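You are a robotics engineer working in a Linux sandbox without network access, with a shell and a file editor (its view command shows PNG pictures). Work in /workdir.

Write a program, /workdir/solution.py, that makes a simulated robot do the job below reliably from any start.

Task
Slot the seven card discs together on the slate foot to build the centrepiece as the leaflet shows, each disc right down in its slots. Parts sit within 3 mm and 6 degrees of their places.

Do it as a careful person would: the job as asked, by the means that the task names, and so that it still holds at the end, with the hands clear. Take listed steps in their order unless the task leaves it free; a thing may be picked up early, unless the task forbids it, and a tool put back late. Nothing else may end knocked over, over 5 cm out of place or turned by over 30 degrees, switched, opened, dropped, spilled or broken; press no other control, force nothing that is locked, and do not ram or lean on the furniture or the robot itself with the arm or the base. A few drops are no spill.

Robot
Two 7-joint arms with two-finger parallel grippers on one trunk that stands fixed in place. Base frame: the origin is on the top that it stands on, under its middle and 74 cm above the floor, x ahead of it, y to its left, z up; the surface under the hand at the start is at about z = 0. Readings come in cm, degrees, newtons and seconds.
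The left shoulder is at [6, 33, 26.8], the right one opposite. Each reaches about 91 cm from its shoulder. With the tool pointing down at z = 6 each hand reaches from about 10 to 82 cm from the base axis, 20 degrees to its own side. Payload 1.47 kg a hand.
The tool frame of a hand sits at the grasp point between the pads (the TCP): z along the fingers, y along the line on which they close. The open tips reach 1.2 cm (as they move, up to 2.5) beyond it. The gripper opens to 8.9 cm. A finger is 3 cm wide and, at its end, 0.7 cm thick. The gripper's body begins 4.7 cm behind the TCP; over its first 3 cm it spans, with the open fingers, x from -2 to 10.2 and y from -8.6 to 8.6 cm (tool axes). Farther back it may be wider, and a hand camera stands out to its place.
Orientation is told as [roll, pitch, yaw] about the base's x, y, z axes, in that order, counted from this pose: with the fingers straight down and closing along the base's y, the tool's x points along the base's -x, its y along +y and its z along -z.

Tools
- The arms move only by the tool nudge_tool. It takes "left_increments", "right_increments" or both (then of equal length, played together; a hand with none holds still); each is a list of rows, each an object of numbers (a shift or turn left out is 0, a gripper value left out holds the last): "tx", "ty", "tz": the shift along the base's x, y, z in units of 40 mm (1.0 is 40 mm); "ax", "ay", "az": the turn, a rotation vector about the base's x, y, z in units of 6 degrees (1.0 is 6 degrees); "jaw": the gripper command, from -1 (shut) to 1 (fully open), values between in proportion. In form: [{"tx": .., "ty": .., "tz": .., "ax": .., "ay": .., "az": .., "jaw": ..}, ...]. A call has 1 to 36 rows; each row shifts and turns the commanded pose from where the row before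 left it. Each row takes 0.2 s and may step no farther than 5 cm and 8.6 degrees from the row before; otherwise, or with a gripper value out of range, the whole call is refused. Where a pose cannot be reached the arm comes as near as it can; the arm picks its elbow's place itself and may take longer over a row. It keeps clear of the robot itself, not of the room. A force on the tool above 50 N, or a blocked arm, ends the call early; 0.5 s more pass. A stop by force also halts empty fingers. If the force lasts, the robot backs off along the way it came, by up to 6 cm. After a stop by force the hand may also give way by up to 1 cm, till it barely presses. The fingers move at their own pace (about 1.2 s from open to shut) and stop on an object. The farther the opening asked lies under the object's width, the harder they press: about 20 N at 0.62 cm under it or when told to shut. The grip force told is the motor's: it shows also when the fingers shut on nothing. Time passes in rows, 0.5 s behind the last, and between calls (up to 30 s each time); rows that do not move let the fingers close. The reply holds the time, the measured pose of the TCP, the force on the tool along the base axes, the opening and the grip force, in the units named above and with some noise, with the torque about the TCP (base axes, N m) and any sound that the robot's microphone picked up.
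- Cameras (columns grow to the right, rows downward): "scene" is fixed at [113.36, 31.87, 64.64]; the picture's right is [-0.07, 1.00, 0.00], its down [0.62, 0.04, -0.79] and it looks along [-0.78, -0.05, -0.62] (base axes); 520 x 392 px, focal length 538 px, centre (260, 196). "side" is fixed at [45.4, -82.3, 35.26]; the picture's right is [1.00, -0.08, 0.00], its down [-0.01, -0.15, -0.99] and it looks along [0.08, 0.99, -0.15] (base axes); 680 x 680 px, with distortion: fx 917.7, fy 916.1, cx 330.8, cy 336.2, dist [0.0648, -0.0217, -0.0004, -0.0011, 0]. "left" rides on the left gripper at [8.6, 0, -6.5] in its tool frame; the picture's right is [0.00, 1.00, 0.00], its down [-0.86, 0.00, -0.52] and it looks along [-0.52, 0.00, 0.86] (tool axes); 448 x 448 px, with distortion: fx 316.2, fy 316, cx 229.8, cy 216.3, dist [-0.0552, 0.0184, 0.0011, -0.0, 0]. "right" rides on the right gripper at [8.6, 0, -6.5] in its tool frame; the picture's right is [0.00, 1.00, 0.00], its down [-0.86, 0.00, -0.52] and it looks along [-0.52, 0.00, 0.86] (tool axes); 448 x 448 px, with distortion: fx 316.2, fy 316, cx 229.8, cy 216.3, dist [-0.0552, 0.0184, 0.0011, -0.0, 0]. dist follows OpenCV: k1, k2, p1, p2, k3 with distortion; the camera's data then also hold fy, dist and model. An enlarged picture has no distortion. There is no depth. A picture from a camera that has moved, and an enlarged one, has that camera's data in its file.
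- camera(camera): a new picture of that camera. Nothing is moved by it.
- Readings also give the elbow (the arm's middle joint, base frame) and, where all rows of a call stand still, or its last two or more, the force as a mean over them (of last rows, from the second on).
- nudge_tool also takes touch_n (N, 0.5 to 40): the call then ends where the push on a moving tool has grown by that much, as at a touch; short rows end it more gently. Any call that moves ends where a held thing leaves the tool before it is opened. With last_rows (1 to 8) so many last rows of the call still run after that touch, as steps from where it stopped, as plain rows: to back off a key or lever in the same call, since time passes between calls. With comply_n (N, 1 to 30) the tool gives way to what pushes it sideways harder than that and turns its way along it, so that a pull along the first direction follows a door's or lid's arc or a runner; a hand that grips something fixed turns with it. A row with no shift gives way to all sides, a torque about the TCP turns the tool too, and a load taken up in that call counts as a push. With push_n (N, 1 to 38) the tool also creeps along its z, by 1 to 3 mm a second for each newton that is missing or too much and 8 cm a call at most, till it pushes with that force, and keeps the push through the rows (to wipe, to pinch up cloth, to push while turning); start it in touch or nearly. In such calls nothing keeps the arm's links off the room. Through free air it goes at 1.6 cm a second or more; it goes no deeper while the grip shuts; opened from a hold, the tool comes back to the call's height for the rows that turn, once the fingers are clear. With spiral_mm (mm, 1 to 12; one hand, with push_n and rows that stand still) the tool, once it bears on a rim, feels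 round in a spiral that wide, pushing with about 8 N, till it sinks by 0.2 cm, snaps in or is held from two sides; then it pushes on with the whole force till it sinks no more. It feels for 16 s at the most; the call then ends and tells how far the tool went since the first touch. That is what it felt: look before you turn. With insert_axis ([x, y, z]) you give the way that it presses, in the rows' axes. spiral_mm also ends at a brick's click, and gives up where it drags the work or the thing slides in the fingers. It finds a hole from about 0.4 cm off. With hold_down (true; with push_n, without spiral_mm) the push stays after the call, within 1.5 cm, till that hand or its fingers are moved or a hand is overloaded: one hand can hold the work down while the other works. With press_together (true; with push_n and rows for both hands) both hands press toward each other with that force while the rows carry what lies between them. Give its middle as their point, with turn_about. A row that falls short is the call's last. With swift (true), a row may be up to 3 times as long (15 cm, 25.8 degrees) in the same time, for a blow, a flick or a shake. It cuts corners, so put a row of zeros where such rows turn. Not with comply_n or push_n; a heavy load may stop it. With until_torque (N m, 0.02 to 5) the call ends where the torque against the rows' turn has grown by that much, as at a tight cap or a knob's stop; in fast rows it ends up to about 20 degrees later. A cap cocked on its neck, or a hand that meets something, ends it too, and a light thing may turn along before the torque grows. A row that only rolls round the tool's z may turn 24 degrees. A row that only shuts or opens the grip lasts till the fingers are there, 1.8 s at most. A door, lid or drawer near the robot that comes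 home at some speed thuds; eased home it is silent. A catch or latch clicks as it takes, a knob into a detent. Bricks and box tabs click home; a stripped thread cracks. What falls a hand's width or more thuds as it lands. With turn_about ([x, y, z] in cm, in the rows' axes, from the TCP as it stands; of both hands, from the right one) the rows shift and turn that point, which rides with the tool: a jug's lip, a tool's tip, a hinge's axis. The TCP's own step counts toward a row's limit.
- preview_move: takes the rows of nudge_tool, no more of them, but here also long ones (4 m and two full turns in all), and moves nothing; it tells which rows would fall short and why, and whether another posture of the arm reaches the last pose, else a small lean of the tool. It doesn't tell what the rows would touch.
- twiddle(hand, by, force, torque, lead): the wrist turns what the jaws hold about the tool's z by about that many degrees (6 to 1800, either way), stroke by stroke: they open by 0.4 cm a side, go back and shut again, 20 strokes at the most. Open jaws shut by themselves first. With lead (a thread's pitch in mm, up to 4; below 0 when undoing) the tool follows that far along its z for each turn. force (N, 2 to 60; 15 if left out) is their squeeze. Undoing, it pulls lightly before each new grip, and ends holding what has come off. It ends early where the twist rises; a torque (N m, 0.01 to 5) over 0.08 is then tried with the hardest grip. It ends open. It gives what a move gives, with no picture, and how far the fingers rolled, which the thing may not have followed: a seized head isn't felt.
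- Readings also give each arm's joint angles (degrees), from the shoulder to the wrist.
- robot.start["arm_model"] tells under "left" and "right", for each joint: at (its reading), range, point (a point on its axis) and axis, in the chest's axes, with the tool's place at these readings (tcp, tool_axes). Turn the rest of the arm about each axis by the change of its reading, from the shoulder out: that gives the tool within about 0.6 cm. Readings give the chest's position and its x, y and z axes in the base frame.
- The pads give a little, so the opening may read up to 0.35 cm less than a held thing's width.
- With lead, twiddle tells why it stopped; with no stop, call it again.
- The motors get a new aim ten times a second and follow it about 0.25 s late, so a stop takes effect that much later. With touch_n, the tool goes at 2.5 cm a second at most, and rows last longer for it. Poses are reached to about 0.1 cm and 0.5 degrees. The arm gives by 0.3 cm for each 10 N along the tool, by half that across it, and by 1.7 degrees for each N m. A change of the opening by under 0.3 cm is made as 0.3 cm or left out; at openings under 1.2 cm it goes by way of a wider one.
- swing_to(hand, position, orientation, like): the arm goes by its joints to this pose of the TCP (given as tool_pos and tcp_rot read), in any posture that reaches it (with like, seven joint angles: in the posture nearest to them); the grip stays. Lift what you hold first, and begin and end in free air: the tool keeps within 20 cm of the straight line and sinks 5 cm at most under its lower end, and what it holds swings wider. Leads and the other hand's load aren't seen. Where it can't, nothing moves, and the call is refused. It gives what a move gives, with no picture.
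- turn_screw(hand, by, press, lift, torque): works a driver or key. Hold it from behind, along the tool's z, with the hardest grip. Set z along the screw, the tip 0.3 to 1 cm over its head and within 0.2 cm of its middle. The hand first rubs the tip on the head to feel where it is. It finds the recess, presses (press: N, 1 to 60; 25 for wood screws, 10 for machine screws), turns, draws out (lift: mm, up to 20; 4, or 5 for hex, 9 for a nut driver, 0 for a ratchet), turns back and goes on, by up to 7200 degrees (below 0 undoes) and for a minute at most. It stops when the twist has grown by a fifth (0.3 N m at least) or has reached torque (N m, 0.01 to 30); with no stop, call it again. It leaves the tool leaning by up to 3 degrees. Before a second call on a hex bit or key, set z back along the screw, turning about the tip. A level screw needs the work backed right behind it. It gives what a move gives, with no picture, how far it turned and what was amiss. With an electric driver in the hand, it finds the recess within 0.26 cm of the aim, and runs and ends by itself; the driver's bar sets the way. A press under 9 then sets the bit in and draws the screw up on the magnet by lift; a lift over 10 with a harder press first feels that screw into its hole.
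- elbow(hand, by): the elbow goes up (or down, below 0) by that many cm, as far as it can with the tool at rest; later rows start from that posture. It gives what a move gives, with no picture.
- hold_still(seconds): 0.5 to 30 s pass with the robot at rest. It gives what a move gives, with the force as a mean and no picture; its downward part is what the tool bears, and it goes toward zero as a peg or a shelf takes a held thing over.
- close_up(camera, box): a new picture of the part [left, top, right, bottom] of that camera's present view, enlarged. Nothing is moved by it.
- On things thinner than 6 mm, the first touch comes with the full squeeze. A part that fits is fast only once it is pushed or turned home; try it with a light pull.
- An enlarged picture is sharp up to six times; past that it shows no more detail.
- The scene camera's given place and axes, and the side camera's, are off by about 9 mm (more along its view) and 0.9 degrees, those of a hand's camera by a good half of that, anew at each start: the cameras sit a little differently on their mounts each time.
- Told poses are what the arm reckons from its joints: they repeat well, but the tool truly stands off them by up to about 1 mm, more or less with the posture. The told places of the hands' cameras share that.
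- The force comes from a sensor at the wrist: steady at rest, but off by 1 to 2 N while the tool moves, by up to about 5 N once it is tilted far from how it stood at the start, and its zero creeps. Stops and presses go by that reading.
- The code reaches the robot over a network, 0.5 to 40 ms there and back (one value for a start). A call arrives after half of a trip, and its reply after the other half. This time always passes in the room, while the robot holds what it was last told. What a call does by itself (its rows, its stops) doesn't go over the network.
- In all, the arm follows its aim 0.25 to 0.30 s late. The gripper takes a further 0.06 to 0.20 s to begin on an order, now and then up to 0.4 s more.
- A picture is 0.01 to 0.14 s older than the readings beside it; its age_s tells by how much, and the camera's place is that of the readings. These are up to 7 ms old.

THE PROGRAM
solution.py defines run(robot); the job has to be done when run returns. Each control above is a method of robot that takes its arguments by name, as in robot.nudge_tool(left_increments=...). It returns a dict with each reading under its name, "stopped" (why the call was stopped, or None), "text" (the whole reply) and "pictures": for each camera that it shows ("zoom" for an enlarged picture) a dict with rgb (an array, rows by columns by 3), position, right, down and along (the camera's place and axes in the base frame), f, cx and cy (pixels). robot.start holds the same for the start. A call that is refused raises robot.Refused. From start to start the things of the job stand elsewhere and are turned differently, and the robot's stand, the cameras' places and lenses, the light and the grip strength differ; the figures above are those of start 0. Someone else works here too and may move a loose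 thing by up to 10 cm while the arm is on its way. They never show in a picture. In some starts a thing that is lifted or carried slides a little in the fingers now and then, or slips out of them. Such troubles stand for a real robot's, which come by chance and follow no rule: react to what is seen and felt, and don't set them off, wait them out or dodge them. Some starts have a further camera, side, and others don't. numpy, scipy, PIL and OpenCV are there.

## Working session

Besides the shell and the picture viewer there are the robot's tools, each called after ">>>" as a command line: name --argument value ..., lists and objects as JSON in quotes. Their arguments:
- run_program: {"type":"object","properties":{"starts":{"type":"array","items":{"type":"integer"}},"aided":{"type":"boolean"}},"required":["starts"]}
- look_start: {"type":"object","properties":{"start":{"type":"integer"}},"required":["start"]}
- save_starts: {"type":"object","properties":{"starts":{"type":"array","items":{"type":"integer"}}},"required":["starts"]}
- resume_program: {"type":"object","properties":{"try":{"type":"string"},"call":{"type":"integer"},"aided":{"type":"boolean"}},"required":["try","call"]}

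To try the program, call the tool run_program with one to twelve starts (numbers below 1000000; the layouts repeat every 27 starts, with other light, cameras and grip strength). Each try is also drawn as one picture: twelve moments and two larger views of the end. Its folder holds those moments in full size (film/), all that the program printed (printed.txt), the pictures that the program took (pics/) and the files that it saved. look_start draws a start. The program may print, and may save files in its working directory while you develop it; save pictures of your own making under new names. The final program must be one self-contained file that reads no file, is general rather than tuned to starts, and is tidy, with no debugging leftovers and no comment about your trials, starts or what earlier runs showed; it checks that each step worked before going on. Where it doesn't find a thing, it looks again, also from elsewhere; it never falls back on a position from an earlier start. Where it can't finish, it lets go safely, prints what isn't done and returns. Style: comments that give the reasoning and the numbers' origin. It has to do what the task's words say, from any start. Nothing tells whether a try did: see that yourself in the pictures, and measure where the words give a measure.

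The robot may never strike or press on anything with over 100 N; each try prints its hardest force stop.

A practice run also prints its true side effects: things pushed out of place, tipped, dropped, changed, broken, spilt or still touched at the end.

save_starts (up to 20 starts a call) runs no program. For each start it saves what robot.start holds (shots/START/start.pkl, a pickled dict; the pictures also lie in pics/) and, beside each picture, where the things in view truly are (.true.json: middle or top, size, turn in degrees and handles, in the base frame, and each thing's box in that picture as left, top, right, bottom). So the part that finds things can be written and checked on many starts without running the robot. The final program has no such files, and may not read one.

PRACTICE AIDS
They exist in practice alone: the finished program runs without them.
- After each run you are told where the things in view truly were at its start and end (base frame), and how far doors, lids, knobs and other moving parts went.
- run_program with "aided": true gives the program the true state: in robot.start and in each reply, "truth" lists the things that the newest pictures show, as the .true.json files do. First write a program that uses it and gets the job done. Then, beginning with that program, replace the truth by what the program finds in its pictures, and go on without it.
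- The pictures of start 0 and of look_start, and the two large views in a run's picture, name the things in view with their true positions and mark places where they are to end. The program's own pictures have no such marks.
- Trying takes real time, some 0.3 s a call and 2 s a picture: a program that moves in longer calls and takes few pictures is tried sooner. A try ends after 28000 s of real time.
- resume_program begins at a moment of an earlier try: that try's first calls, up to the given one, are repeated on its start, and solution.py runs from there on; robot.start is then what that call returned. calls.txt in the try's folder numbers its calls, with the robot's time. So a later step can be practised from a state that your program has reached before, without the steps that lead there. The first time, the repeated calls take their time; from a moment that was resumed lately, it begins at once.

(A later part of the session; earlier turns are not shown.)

>>> run_program --starts '[112,113,114,115,116,117,118,119,120,121,122,123]'

```text
start 112: the program ran to its end; ended at 475 s after 340 calls; force stops 0; side effects: none; picture: runs/059_start112/film.png
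truly, at the start (base frame, cm): slate foot middle [47.9, 22.4, 2.8], turned 16.0 degrees; slotted disc middle [37.4, 10.7, 4.2], turned 54.0 degrees; slotted disc middle [51.5, 41.9, 4.2], turned 33.0 degrees; slotted disc middle [32.9, 13.9, 4.2], turned 54.0 degrees; slotted disc middle [57.5, 32.6, 4.2], turned 33.0 degrees; slotted disc middle [41.8, 7.4, 4.2], turned 54.0 degrees; slotted disc middle [54.5, 37.2, 4.2], turned 33.0 degrees; slotted disc middle [28.5, 17.2, 4.2], turned 54.0 degrees; leaflet middle [33.2, 47.5, 13.3], turned 37.0 degrees; disc rack middle [35.2, 12.4, 0.8], turned 54.0 degrees; disc rack middle [54.6, 37.3, 0.8], turned 33.0 degrees
truly, at the end (base frame, cm): slate foot middle [47.9, 22.3, 2.8], turned 16.0 degrees; slotted disc middle [46.0, 21.8, 5.6], turned 106.0 degrees; slotted disc middle [49.8, 22.9, 5.6], turned -74.0 degrees; slotted disc middle [48.5, 20.4, 9.2], turned 16.0 degrees; slotted disc middle [47.3, 24.3, 9.2], turned 16.0 degrees; slotted disc middle [49.8, 22.9, 12.8], turned -74.0 degrees; slotted disc middle [46.0, 21.8, 12.8], turned -74.0 degrees; slotted disc middle [47.9, 22.4, 16.8], turned 16.0 degrees; leaflet middle [33.2, 47.5, 13.3], turned 37.0 degrees; disc rack middle [54.6, 37.3, 0.8], turned 33.0 degrees; disc rack middle [35.2, 12.4, 0.8], turned 54.0 degrees
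All seven discs are down in their slots.

start 113: the program ran to its end; ended at 453 s after 327 calls; force stops 0; side effects: none; picture: runs/059_start113/film.png
truly, at the start (base frame, cm): slate foot middle [45.8, 28.0, 2.8], turned 71.0 degrees; slotted disc middle [37.0, 11.9, 4.2], turned 42.0 degrees; slotted disc middle [62.4, 41.7, 4.2], turned 75.0 degrees; slotted disc middle [33.3, 16.0, 4.2], turned 42.0 degrees; slotted disc middle [73.0, 38.8, 4.2], turned 75.0 degrees; slotted disc middle [40.6, 7.8, 4.2], turned 42.0 degrees; slotted disc middle [67.7, 40.2, 4.2], turned 75.0 degrees; slotted disc middle [29.7, 20.1, 4.2], turned 42.0 degrees; leaflet middle [32.7, 48.9, 13.3], turned 45.0 degrees; disc rack middle [35.3, 14.0, 0.8], turned 42.0 degrees
truly, at the end (base frame, cm): slate foot middle [45.8, 28.0, 2.8], turned 71.0 degrees; slotted disc middle [45.2, 26.1, 5.6], turned -18.0 degrees; slotted disc middle [46.4, 29.9, 5.6], turned -19.0 degrees; slotted disc middle [47.7, 27.3, 9.2], turned 72.0 degrees; slotted disc middle [43.9, 28.6, 9.2], turned 72.0 degrees; slotted disc middle [46.4, 29.9, 12.8], turned -18.0 degrees; slotted disc middle [45.2, 26.1, 12.8], turned -18.0 degrees; slotted disc middle [45.8, 28.0, 16.8], turned 72.0 degrees; leaflet middle [32.7, 48.9, 13.3], turned 45.0 degrees; disc rack middle [35.2, 14.1, 0.8], turned 42.0 degrees; disc rack middle [67.7, 40.3, 0.8], turned 75.0 degrees
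truly, parts that move: window handle turns from 0 (shut) to 90 (open) degrees: 0 at the start, 0 to 0 on the way, 0 at the end
All seven discs are down in their slots.

start 114: the program ran to its end; ended at 554 s after 394 calls; force stops 0; side effects: none; picture: runs/059_start114/film.png
truly, at the start (base frame, cm): slate foot middle [48.1, 34.8, 2.8], turned 21.0 degrees; slotted disc middle [41.7, 16.3, 4.2], turned 58.0 degrees; slotted disc middle [55.6, 47.5, 4.2], turned 41.0 degrees; slotted disc middle [37.0, 19.2, 4.2], turned 58.0 degrees; slotted disc middle [62.8, 39.3, 4.2], turned 41.0 degrees; slotted disc middle [46.4, 13.4, 4.2], turned 58.0 degrees; slotted disc middle [59.2, 43.4, 4.2], turned 41.0 degrees; slotted disc middle [32.4, 22.1, 4.2], turned 58.0 degrees; leaflet middle [37.1, 61.4, 13.3], turned 41.0 degrees; disc rack middle [39.4, 17.9, 0.8], turned 58.0 degrees; disc rack middle [59.3, 43.5, 0.8], turned 41.0 degrees
truly, at the end (base frame, cm): slate foot middle [48.1, 34.8, 2.8], turned 21.0 degrees; slotted disc middle [49.9, 35.5, 5.6], turned -69.0 degrees; slotted disc middle [46.2, 34.0, 5.6], turned -69.0 degrees; slotted disc middle [47.3, 36.6, 9.2], turned 21.0 degrees; slotted disc middle [48.8, 32.9, 9.2], turned 21.0 degrees; slotted disc middle [49.9, 35.5, 12.8], turned 111.0 degrees; slotted disc middle [46.2, 34.0, 12.8], turned -69.0 degrees; slotted disc middle [48.0, 34.7, 16.8], turned 21.0 degrees; leaflet middle [37.1, 61.4, 13.3], turned 41.0 degrees; disc rack middle [59.3, 43.4, 0.8], turned 41.0 degrees; disc rack middle [39.4, 17.9, 0.8], turned 58.0 degrees
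Setback: the rack for 4 was not found
All seven discs are down in their slots.

start 115: the program ran to its end; ended at 609 s after 421 calls; force stops 0; side effects: none; picture: runs/059_start115/film.png
truly, at the start (base frame, cm): slate foot middle [13.9, 1.9, 2.8], turned -74.0 degrees; slotted disc middle [23.1, 15.4, 4.2], turned -86.0 degrees; slotted disc middle [20.6, -16.3, 4.2], turned -84.0 degrees; slotted disc middle [28.6, 15.8, 4.2], turned -86.0 degrees; slotted disc middle [9.7, -17.5, 4.2], turned -84.0 degrees; slotted disc middle [17.7, 15.0, 4.2], turned -86.0 degrees; slotted disc middle [15.1, -16.9, 4.2], turned -84.0 degrees; slotted disc middle [34.1, 16.2, 4.2], turned -86.0 degrees; leaflet middle [51.7, 4.6, 13.3], turned -90.0 degrees; disc rack middle [25.9, 15.5, 0.8], turned -86.0 degrees
truly, at the end (base frame, cm): slate foot middle [13.9, 1.9, 2.8], turned -74.0 degrees; slotted disc middle [13.4, 3.8, 5.6], turned -164.0 degrees; slotted disc middle [14.5, -0.1, 5.6], turned 16.0 degrees; slotted disc middle [15.8, 2.4, 9.2], turned -75.0 degrees; slotted disc middle [12.0, 1.3, 9.2], turned 105.0 degrees; slotted disc middle [13.4, 3.8, 12.8], turned -164.0 degrees; slotted disc middle [14.4, 0.0, 12.8], turned -164.0 degrees; slotted disc middle [13.9, 1.9, 16.8], turned -74.0 degrees; leaflet middle [51.7, 4.6, 13.3], turned -90.0 degrees; disc rack middle [25.9, 15.5, 0.8], turned -86.0 degrees; disc rack middle [15.2, -17.0, 0.8], turned -83.0 degrees
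All seven discs are down in their slots.

start 116: the program ran to its end; ended at 437 s after 318 calls; force stops 0; side effects: none; picture: runs/059_start116/film.png
truly, at the start (base frame, cm): slate foot middle [46.7, 24.3, 2.8], turned 48.0 degrees; slotted disc middle [37.6, 7.5, 4.2], turned 66.0 degrees; slotted disc middle [60.0, 31.0, 4.2], turned 80.0 degrees; slotted disc middle [32.6, 9.8, 4.2], turned 66.0 degrees; slotted disc middle [70.8, 29.0, 4.2], turned 80.0 degrees; slotted disc middle [42.6, 5.2, 4.2], turned 66.0 degrees; slotted disc middle [65.4, 30.0, 4.2], turned 80.0 degrees; slotted disc middle [27.6, 12.0, 4.2], turned 66.0 degrees; leaflet middle [31.8, 52.5, 13.3], turned 25.0 degrees; disc rack middle [35.2, 8.7, 0.8], turned 66.0 degrees; disc rack middle [65.5, 30.1, 0.8], turned 80.0 degrees
truly, at the end (base frame, cm): slate foot middle [46.7, 24.3, 2.8], turned 48.0 degrees; slotted disc middle [45.4, 22.8, 5.6], turned 138.0 degrees; slotted disc middle [48.1, 25.7, 5.6], turned -42.0 degrees; slotted disc middle [45.3, 25.6, 9.2], turned 48.0 degrees; slotted disc middle [48.3, 22.9, 9.2], turned 48.0 degrees; slotted disc middle [45.4, 22.8, 12.8], turned 138.0 degrees; slotted disc middle [48.1, 25.7, 12.8], turned -42.0 degrees; slotted disc middle [46.8, 24.3, 16.8], turned 48.0 degrees; leaflet middle [31.8, 52.5, 13.3], turned 25.0 degrees; disc rack middle [35.2, 8.7, 0.8], turned 66.0 degrees; disc rack middle [65.4, 30.1, 0.8], turned 80.0 degrees
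All seven discs are down in their slots.

start 117: the program ran to its end; ended at 474 s after 339 calls; force stops 0; side effects: none; picture: runs/059_start117/film.png
truly, at the start (base frame, cm): slate foot middle [44.0, 27.2, 2.8], turned 32.0 degrees; slotted disc middle [39.1, 10.3, 4.2], turned 44.0 degrees; slotted disc middle [53.7, 42.0, 4.2], turned 31.0 degrees; slotted disc middle [35.3, 14.2, 4.2], turned 44.0 degrees; slotted disc middle [59.3, 32.5, 4.2], turned 31.0 degrees; slotted disc middle [43.0, 6.3, 4.2], turned 44.0 degrees; slotted disc middle [56.5, 37.3, 4.2], turned 31.0 degrees; slotted disc middle [31.5, 18.2, 4.2], turned 44.0 degrees; leaflet middle [35.4, 55.0, 13.3], turned 39.0 degrees; disc rack middle [37.3, 12.3, 0.8], turned 44.0 degrees; disc rack middle [56.6, 37.3, 0.8], turned 31.0 degrees
truly, at the end (base frame, cm): slate foot middle [44.0, 27.2, 2.8], turned 32.0 degrees; slotted disc middle [42.3, 26.2, 5.6], turned -58.0 degrees; slotted disc middle [45.7, 28.3, 5.6], turned -58.0 degrees; slotted disc middle [43.0, 28.9, 9.2], turned 32.0 degrees; slotted disc middle [45.1, 25.5, 9.2], turned 32.0 degrees; slotted disc middle [42.3, 26.2, 12.8], turned -58.0 degrees; slotted disc middle [45.7, 28.3, 12.8], turned -59.0 degrees; slotted disc middle [44.0, 27.2, 16.8], turned 32.0 degrees; disc rack middle [37.3, 12.3, 0.8], turned 44.0 degrees; disc rack middle [56.6, 37.3, 0.8], turned 31.0 degrees; leaflet middle [35.4, 55.0, 13.3], turned 39.0 degrees
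All seven discs are down in their slots.

start 118: the program ran to its end; ended at 501 s after 355 calls; force stops 0; side effects: none; picture: runs/059_start118/film.png
truly, at the start (base frame, cm): slate foot middle [50.9, 25.0, 2.8], turned 66.0 degrees; slotted disc middle [32.9, 11.8, 4.2], turned 44.0 degrees; slotted disc middle [65.6, 48.4, 4.2], turned 19.0 degrees; slotted disc middle [29.1, 15.8, 4.2], turned 44.0 degrees; slotted disc middle [69.1, 38.0, 4.2], turned 19.0 degrees; slotted disc middle [36.7, 7.8, 4.2], turned 44.0 degrees; slotted disc middle [67.4, 43.2, 4.2], turned 19.0 degrees; slotted disc middle [25.3, 19.7, 4.2], turned 44.0 degrees; leaflet middle [40.4, 53.5, 13.3], turned 54.0 degrees; disc rack middle [31.1, 13.9, 0.8], turned 44.0 degrees; disc rack middle [67.5, 43.2, 0.8], turned 19.0 degrees
truly, at the end (base frame, cm): slate foot middle [50.9, 25.0, 2.8], turned 66.0 degrees; slotted disc middle [50.1, 23.2, 5.6], turned -24.0 degrees; slotted disc middle [51.7, 26.8, 5.6], turned -24.0 degrees; slotted disc middle [52.8, 24.2, 9.2], turned 66.0 degrees; slotted disc middle [49.1, 25.8, 9.2], turned 66.0 degrees; slotted disc middle [50.1, 23.2, 12.8], turned -24.0 degrees; slotted disc middle [51.7, 26.9, 12.8], turned -23.0 degrees; slotted disc middle [51.0, 25.0, 16.8], turned 67.0 degrees; leaflet middle [40.4, 53.5, 13.3], turned 54.0 degrees; disc rack middle [31.1, 13.9, 0.8], turned 44.0 degrees; disc rack middle [67.5, 43.2, 0.8], turned 19.0 degrees
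All seven discs are down in their slots.

start 119: the program ran to its end; ended at 496 s after 376 calls; force stops 0; side effects: none; picture: runs/059_start119/film.png
truly, at the start (base frame, cm): slate foot middle [52.6, 28.8, 2.8], turned 66.0 degrees; slotted disc middle [38.0, 16.9, 4.2], turned 23.0 degrees; slotted disc middle [62.4, 48.2, 4.2], turned 58.0 degrees; slotted disc middle [35.8, 21.9, 4.2], turned 23.0 degrees; slotted disc middle [71.6, 42.3, 4.2], turned 58.0 degrees; slotted disc middle [40.2, 11.8, 4.2], turned 23.0 degrees; slotted disc middle [67.0, 45.3, 4.2], turned 58.0 degrees; slotted disc middle [33.6, 26.9, 4.2], turned 23.0 degrees; leaflet middle [44.4, 57.1, 13.3], turned 33.0 degrees; disc rack middle [37.0, 19.4, 0.8], turned 23.0 degrees
truly, at the end (base frame, cm): slate foot middle [52.6, 28.8, 2.8], turned 66.0 degrees; slotted disc middle [53.4, 30.6, 5.6], turned -24.0 degrees; slotted disc middle [51.8, 26.9, 5.6], turned -24.0 degrees; slotted disc middle [50.8, 29.6, 9.2], turned 66.0 degrees; slotted disc middle [54.4, 28.0, 9.2], turned 66.0 degrees; slotted disc middle [51.8, 26.9, 12.8], turned -24.0 degrees; slotted disc middle [53.4, 30.6, 12.8], turned -24.0 degrees; slotted disc middle [52.6, 28.8, 16.8], turned 66.0 degrees; disc rack middle [67.0, 45.4, 0.8], turned 57.0 degrees; disc rack middle [37.0, 19.5, 0.8], turned 23.0 degrees; leaflet middle [44.4, 57.1, 13.3], turned 33.0 degrees
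Setback: the foot is not where it was
Setback: the foot is not where it was
Setback: a green disc has slipped out of the fingers
All seven discs are down in their slots.

start 120: the program ran to its end; ended at 481 s after 337 calls; force stops 0; side effects: none; picture: runs/059_start120/film.png
truly, at the start (base frame, cm): slate foot middle [27.3, -34.2, 2.8], turned -7.0 degrees; slotted disc middle [10.1, -16.9, 4.2], turned -29.0 degrees; slotted disc middle [47.1, -41.6, 4.2], turned -40.0 degrees; slotted disc middle [12.7, -12.1, 4.2], turned -29.0 degrees; slotted disc middle [40.0, -50.1, 4.2], turned -40.0 degrees; slotted disc middle [7.4, -21.8, 4.2], turned -29.0 degrees; slotted disc middle [43.5, -45.9, 4.2], turned -40.0 degrees; slotted disc middle [15.4, -7.3, 4.2], turned -29.0 degrees; leaflet middle [51.3, -4.5, 13.3], turned -55.0 degrees; disc rack middle [43.6, -45.9, 0.8], turned -40.0 degrees; window handle middle [41.4, -97.0, 28.7], turned to 0.0 degrees (shut 0.0, open 90.0)
truly, at the end (base frame, cm): slate foot middle [27.3, -34.2, 2.8], turned -7.0 degrees; slotted disc middle [25.3, -34.0, 5.6], turned 83.0 degrees; slotted disc middle [29.3, -34.5, 5.6], turned 83.0 degrees; slotted disc middle [27.0, -36.2, 9.2], turned -7.0 degrees; slotted disc middle [27.5, -32.2, 9.2], turned -7.0 degrees; slotted disc middle [25.3, -34.0, 12.8], turned -98.0 degrees; slotted disc middle [29.3, -34.5, 12.8], turned 83.0 degrees; slotted disc middle [27.3, -34.2, 16.8], turned -7.0 degrees; disc rack middle [43.6, -46.0, 0.8], turned -40.0 degrees; leaflet middle [51.3, -4.5, 13.3], turned -55.0 degrees; disc rack middle [11.4, -14.8, 0.8], turned -29.0 degrees
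truly, parts that move: window handle turns from 0 (shut) to 90 (open) degrees: 0 at the start, 0 to 0 on the way, 0 at the end
All seven discs are down in their slots.

start 121: the program ran to its end; ended at 538 s after 379 calls; force stops 0; side effects: none; picture: runs/059_start121/film.png
truly, at the start (base frame, cm): slate foot middle [16.4, 1.8, 2.8], turned -84.0 degrees; slotted disc middle [16.2, 17.5, 4.2], turned -76.0 degrees; slotted disc middle [27.8, -20.0, 4.2], turned -71.0 degrees; slotted disc middle [21.5, 18.9, 4.2], turned -76.0 degrees; slotted disc middle [17.4, -23.6, 4.2], turned -71.0 degrees; slotted disc middle [10.9, 16.2, 4.2], turned -76.0 degrees; slotted disc middle [22.6, -21.8, 4.2], turned -71.0 degrees; slotted disc middle [26.8, 20.3, 4.2], turned -76.0 degrees; leaflet middle [49.5, 6.5, 13.3], turned -76.0 degrees; disc rack middle [22.7, -21.9, 0.8], turned -71.0 degrees; disc rack middle [18.9, 18.1, 0.8], turned -76.0 degrees
truly, at the end (base frame, cm): slate foot middle [16.4, 1.8, 2.8], turned -84.0 degrees; slotted disc middle [16.2, 3.8, 5.6], turned 6.0 degrees; slotted disc middle [16.6, -0.2, 5.6], turned 6.0 degrees; slotted disc middle [18.4, 2.0, 9.2], turned -85.0 degrees; slotted disc middle [14.4, 1.7, 9.2], turned -85.0 degrees; slotted disc middle [16.2, 3.9, 12.8], turned 6.0 degrees; slotted disc middle [16.5, -0.1, 12.8], turned 5.0 degrees; slotted disc middle [16.4, 1.8, 16.8], turned -85.0 degrees; leaflet middle [49.5, 6.5, 13.3], turned -76.0 degrees; disc rack middle [22.7, -21.9, 0.8], turned -71.0 degrees; disc rack middle [18.9, 18.1, 0.8], turned -76.0 degrees
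All seven discs are down in their slots.

start 122: the program ran to its end; ended at 449 s after 309 calls; force stops 0; side effects: none; picture: runs/059_start122/film.png
truly, at the start (base frame, cm): slate foot middle [48.7, 31.5, 2.8], turned 25.0 degrees; slotted disc middle [40.8, 16.7, 4.2], turned 49.0 degrees; slotted disc middle [70.3, 42.5, 4.2], turned 43.0 degrees; slotted disc middle [36.6, 20.3, 4.2], turned 49.0 degrees; slotted disc middle [77.8, 34.4, 4.2], turned 43.0 degrees; slotted disc middle [44.9, 13.0, 4.2], turned 49.0 degrees; slotted disc middle [74.1, 38.5, 4.2], turned 43.0 degrees; slotted disc middle [32.5, 23.9, 4.2], turned 49.0 degrees; leaflet middle [31.2, 58.1, 13.3], turned 39.0 degrees; disc rack middle [38.8, 18.6, 0.8], turned 49.0 degrees
truly, at the end (base frame, cm): slate foot middle [48.7, 31.5, 2.8], turned 25.0 degrees; slotted disc middle [46.9, 30.6, 5.6], turned -65.0 degrees; slotted disc middle [50.5, 32.3, 5.6], turned -65.0 degrees; slotted disc middle [47.8, 33.3, 9.2], turned -155.0 degrees; slotted disc middle [49.5, 29.6, 9.2], turned 25.0 degrees; slotted disc middle [50.5, 32.3, 12.8], turned -65.0 degrees; slotted disc middle [46.9, 30.6, 12.8], turned -65.0 degrees; slotted disc middle [48.7, 31.5, 16.8], turned 25.0 degrees; disc rack middle [38.8, 18.5, 0.8], turned 49.0 degrees; disc rack middle [74.2, 38.4, 0.8], turned 44.0 degrees; leaflet middle [31.2, 58.1, 13.3], turned 39.0 degrees
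All seven discs are down in their slots.

start 123: the program ran to its end; ended at 569 s after 421 calls; force stops 0; side effects: none; picture: runs/059_start123/film.png
truly, at the start (base frame, cm): slate foot middle [22.5, -29.3, 2.8], turned -38.0 degrees; slotted disc middle [7.8, -13.6, 4.2], turned -67.0 degrees; slotted disc middle [39.8, -47.4, 4.2], turned -67.0 degrees; slotted disc middle [12.9, -11.5, 4.2], turned -67.0 degrees; slotted disc middle [29.7, -51.8, 4.2], turned -67.0 degrees; slotted disc middle [2.7, -15.7, 4.2], turned -67.0 degrees; slotted disc middle [34.8, -49.6, 4.2], turned -67.0 degrees; slotted disc middle [17.9, -9.3, 4.2], turned -67.0 degrees; leaflet middle [45.7, 0.3, 13.3], turned -24.0 degrees; disc rack middle [34.8, -49.7, 0.8], turned -67.0 degrees; disc rack middle [10.4, -12.6, 0.8], turned -67.0 degrees; window handle middle [41.4, -97.0, 28.7], turned to 0.0 degrees (shut 0.0, open 90.0)
truly, at the end (base frame, cm): slate foot middle [22.5, -29.3, 2.8], turned -38.0 degrees; slotted disc middle [24.1, -30.5, 5.6], turned -128.0 degrees; slotted disc middle [20.9, -28.1, 5.6], turned 52.0 degrees; slotted disc middle [23.7, -27.7, 9.2], turned -38.0 degrees; slotted disc middle [21.2, -30.9, 9.2], turned -38.0 degrees; slotted disc middle [20.9, -28.1, 12.8], turned -128.0 degrees; slotted disc middle [24.1, -30.5, 12.8], turned -128.0 degrees; slotted disc middle [22.5, -29.3, 16.8], turned -38.0 degrees; leaflet middle [45.7, 0.3, 13.3], turned -24.0 degrees; disc rack middle [10.4, -12.6, 0.8], turned -67.0 degrees; disc rack middle [34.7, -49.8, 0.8], turned -67.0 degrees
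truly, parts that move: window handle turns from 0 (shut) to 90 (open) degrees: 0 at the start, 0 to 0 on the way, 0 at the end
Setback: a green disc has slipped out of the fingers
All seven discs are down in their slots.
```

View /workdir/runs/059_start119/film.png

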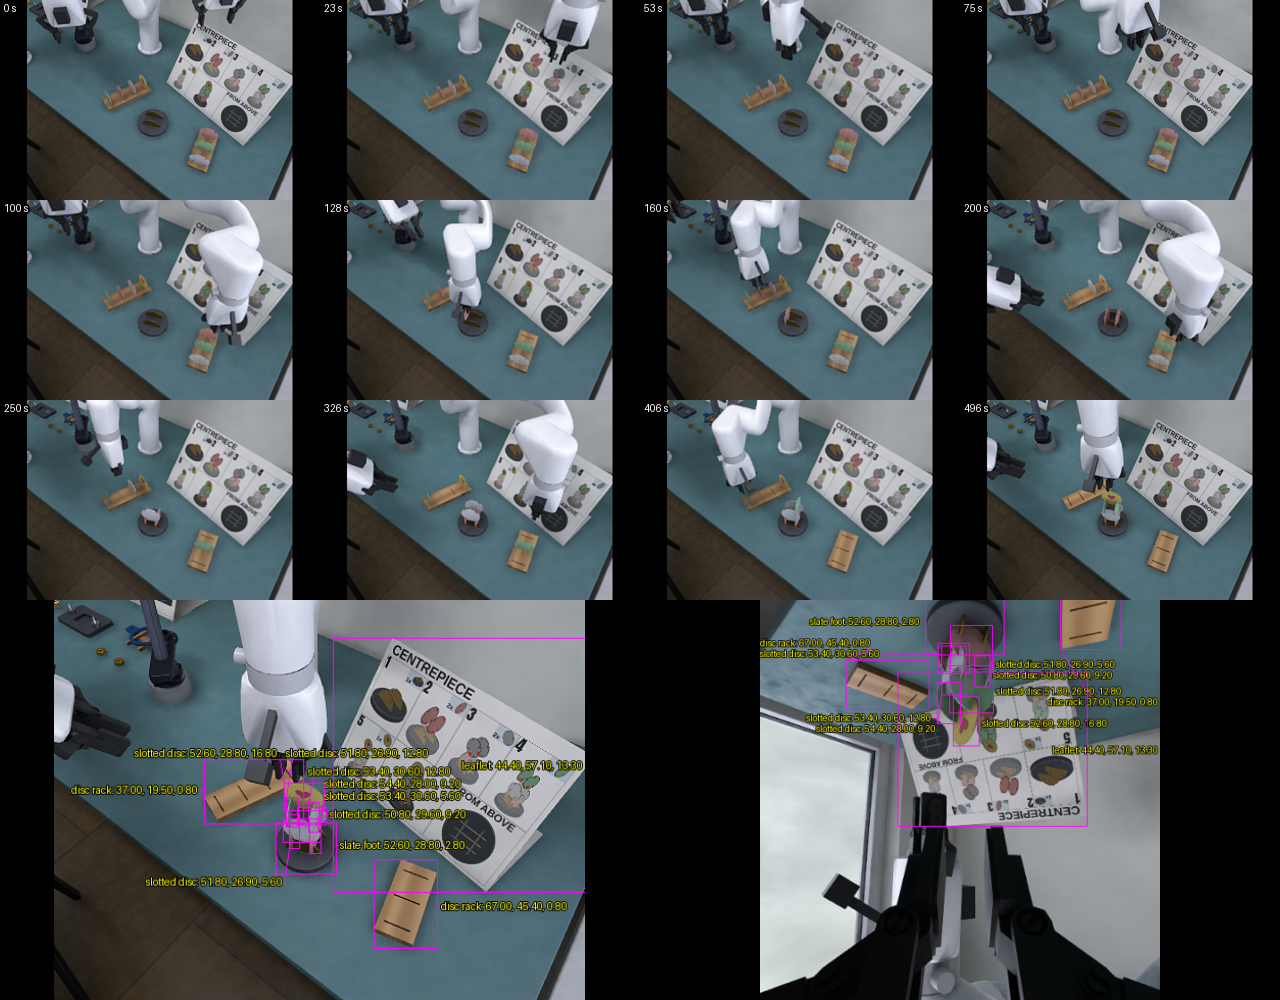

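```bash
cd /workdir; ls runs/059_start114 runs/059_start114/pics | head -80 | tr '\n' ' '; sed -n 1,70p runs/059_start114/calls.txt | tr '\n' ';'; cat dev/pic.py
```

```text
runs/059_start114: calls.txt film film.png pics printed.txt solution.py  runs/059_start114/pics: 000_left.json 000_left.png 000_right.json 000_right.png 000_scene.json 000_scene.png 000_side.json 000_side.png 006_scene.json 006_scene.png 007_left.json 007_left.png 008_right.json 008_right.png 011_left.json 011_left.png 012_zoom.json 012_zoom.png 017_right.json 017_right.png 018_zoom.json 018_zoom.png 023_left.json 023_left.png 024_zoom.json 024_zoom.png 028_left.json 028_left.png 029_zoom.json 029_zoom.png 033_left.json 033_left.png 034_zoom.json 034_zoom.png 039_left.json 039_left.png 040_zoom.json 040_zoom.png 045_left.json 045_left.png 046_zoom.json 046_zoom.png 050_left.json 050_left.png 054_left.json 054_left.png 055_zoom.json 055_zoom.png 059_left.json 059_left.png 060_zoom.json 060_zoom.png 067_left.json 067_left.png 068_scene.json 068_scene.png 069_left.json 069_left.png 070_right.json 070_right.png 073_left.json 073_left.png 074_zoom.json 074_zoom.png 078_left.json 078_left.png 079_zoom.json 079_zoom.png 083_zoom.json 083_zoom.png 086_zoom.json 1 1.8 s nudge_tool;2 3.6 s nudge_tool;3 6.3 s nudge_tool;4 8.1 s nudge_tool;5 8.2 s camera;6 8.3 s camera;7 8.5 s camera;8 10.4 s swing_to;9 11.5 s hold_still;10 11.5 s camera;11 11.7 s close_up;12 19.6 s swing_to;13 21.7 s swing_to;14 22.8 s hold_still;15 22.8 s camera;16 23.0 s close_up;17 28.2 s swing_to;18 29.6 s swing_to;19 30.7 s hold_still;20 30.7 s camera;21 30.9 s close_up;22 35.3 s swing_to;23 36.3 s hold_still;24 36.3 s camera;25 36.5 s close_up;26 40.5 s swing_to;27 41.6 s hold_still;28 41.6 s camera;29 41.8 s close_up;30 46.9 s swing_to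;31 49.0 s swing_to;32 50.0 s hold_still;33 50.1 s camera;34 50.2 s close_up;35 55.9 s swing_to;36 57.7 s swing_to;37 58.7 s hold_still;38 58.8 s camera;39 58.9 s close_up;40 64.8 s swing_to;41 65.9 s hold_still;42 65.9 s camera;43 72.8 s swing_to;44 73.9 s hold_still;45 73.9 s camera;46 74.1 s close_up;47 80.2 s swing_to;48 81.3 s hold_still;49 81.3 s camera;50 81.5 s close_up;51 90.7 s swing_to;52 93.3 s swing_to;53 95.2 s swing_to;54 96.2 s hold_still;55 96.2 s camera;56 96.4 s camera;57 96.5 s camera;58 96.6 s camera;59 99.9 s swing_to;60 100.9 s hold_still;61 100.9 s camera;62 101.1 s close_up;63 105.6 s swing_to;64 106.6 s hold_still;65 106.7 s camera;66 106.8 s close_up;67 113.2 s swing_to;68 114.2 s hold_still;69 114.2 s close_up;70 116.2 s swing_to;"""python3 dev/pic.py RUN call,call,... [cols] [size] -> view/a.jpg"""
import sys,pickle,glob,os,cv2,numpy as np
d=glob.glob(f'/workdir/runs/{sys.argv[1]}*')[0]
st,L=pickle.load(open(d+'/log.pkl','rb'))
files=iter(sorted((f for f in glob.glob(d+'/pics/*.png') if '/000_' not in f),key=lambda f:int(os.path.basename(f).split('_')[0])))
at={}
for i,(n,k,r) in enumerate(L,1):
    if isinstance(r,str): continue
    for c in r.get('pictures',{}): at[i]=next(files)
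want=[]
for s in sys.argv[2].split(','):
    if '-' in s: a,b=map(int,s.split('-')); want+=[i for i in sorted(at) if a<=i<=b]
    else: want.append(int(s))
cols=int(sys.argv[3]) if len(sys.argv)>3 else 3; size=int(sys.argv[4]) if len(sys.argv)>4 else 450
ims=[]
for i in want:
    im=cv2.imread(at[i]); s=size/max(im.shape[:2]); im=cv2.resize(im,None,fx=s,fy=s,interpolation=cv2.INTER_AREA)
    o=np.zeros((size,size,3),np.uint8); o[:im.shape[0],:im.shape[1]]=im[:size,:size]; cv2.putText(o,str(i),(5,20),0,0.7,(0,255,255),2); ims.append(o)
while len(ims)%cols: ims.append(np.zeros((size,size,3),np.uint8))
cv2.imwrite('/workdir/view/a.jpg',np.vstack([np.hstack(ims[k:k+cols]) for k in range(0,len(ims),cols)])); print(want)
```

```bash
cd /workdir; cat > dev/picf.py <<'E'
"""python3 dev/picf.py RUN a-b [cols] [size]: pictures by file number -> view/a.jpg"""
import sys,glob,os,cv2,numpy as np
d=glob.glob(f'/workdir/runs/{sys.argv[1]}*')[0]; a,b=map(int,sys.argv[2].split('-'))
fs=[f for f in sorted(glob.glob(d+'/pics/*.png'),key=lambda f:int(os.path.basename(f).split('_')[0])) if a<=int(os.path.basename(f).split('_')[0])<=b]
cols=int(sys.argv[3]) if len(sys.argv)>3 else 5; size=int(sys.argv[4]) if len(sys.argv)>4 else 320
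ims=[]
for f in fs:
    im=cv2.imread(f); s=size/max(im.shape[:2]); im=cv2.resize(im,None,fx=s,fy=s,interpolation=cv2.INTER_AREA)
    o=np.zeros((size,size,3),np.uint8); o[:im.shape[0],:im.shape[1]]=im[:size,:size]; cv2.putText(o,os.path.basename(f)[:-4],(5,20),0,0.6,(0,255,255),2); ims.append(o)
while len(ims)%cols: ims.append(np.zeros((size,size,3),np.uint8))
cv2.imwrite('/workdir/view/a.jpg',np.vstack([np.hstack(ims[k:k+cols]) for k in range(0,len(ims),cols)]))
E
python3 dev/picf.py 059_start114 6-79 6 300
```

```text
(no output)
```

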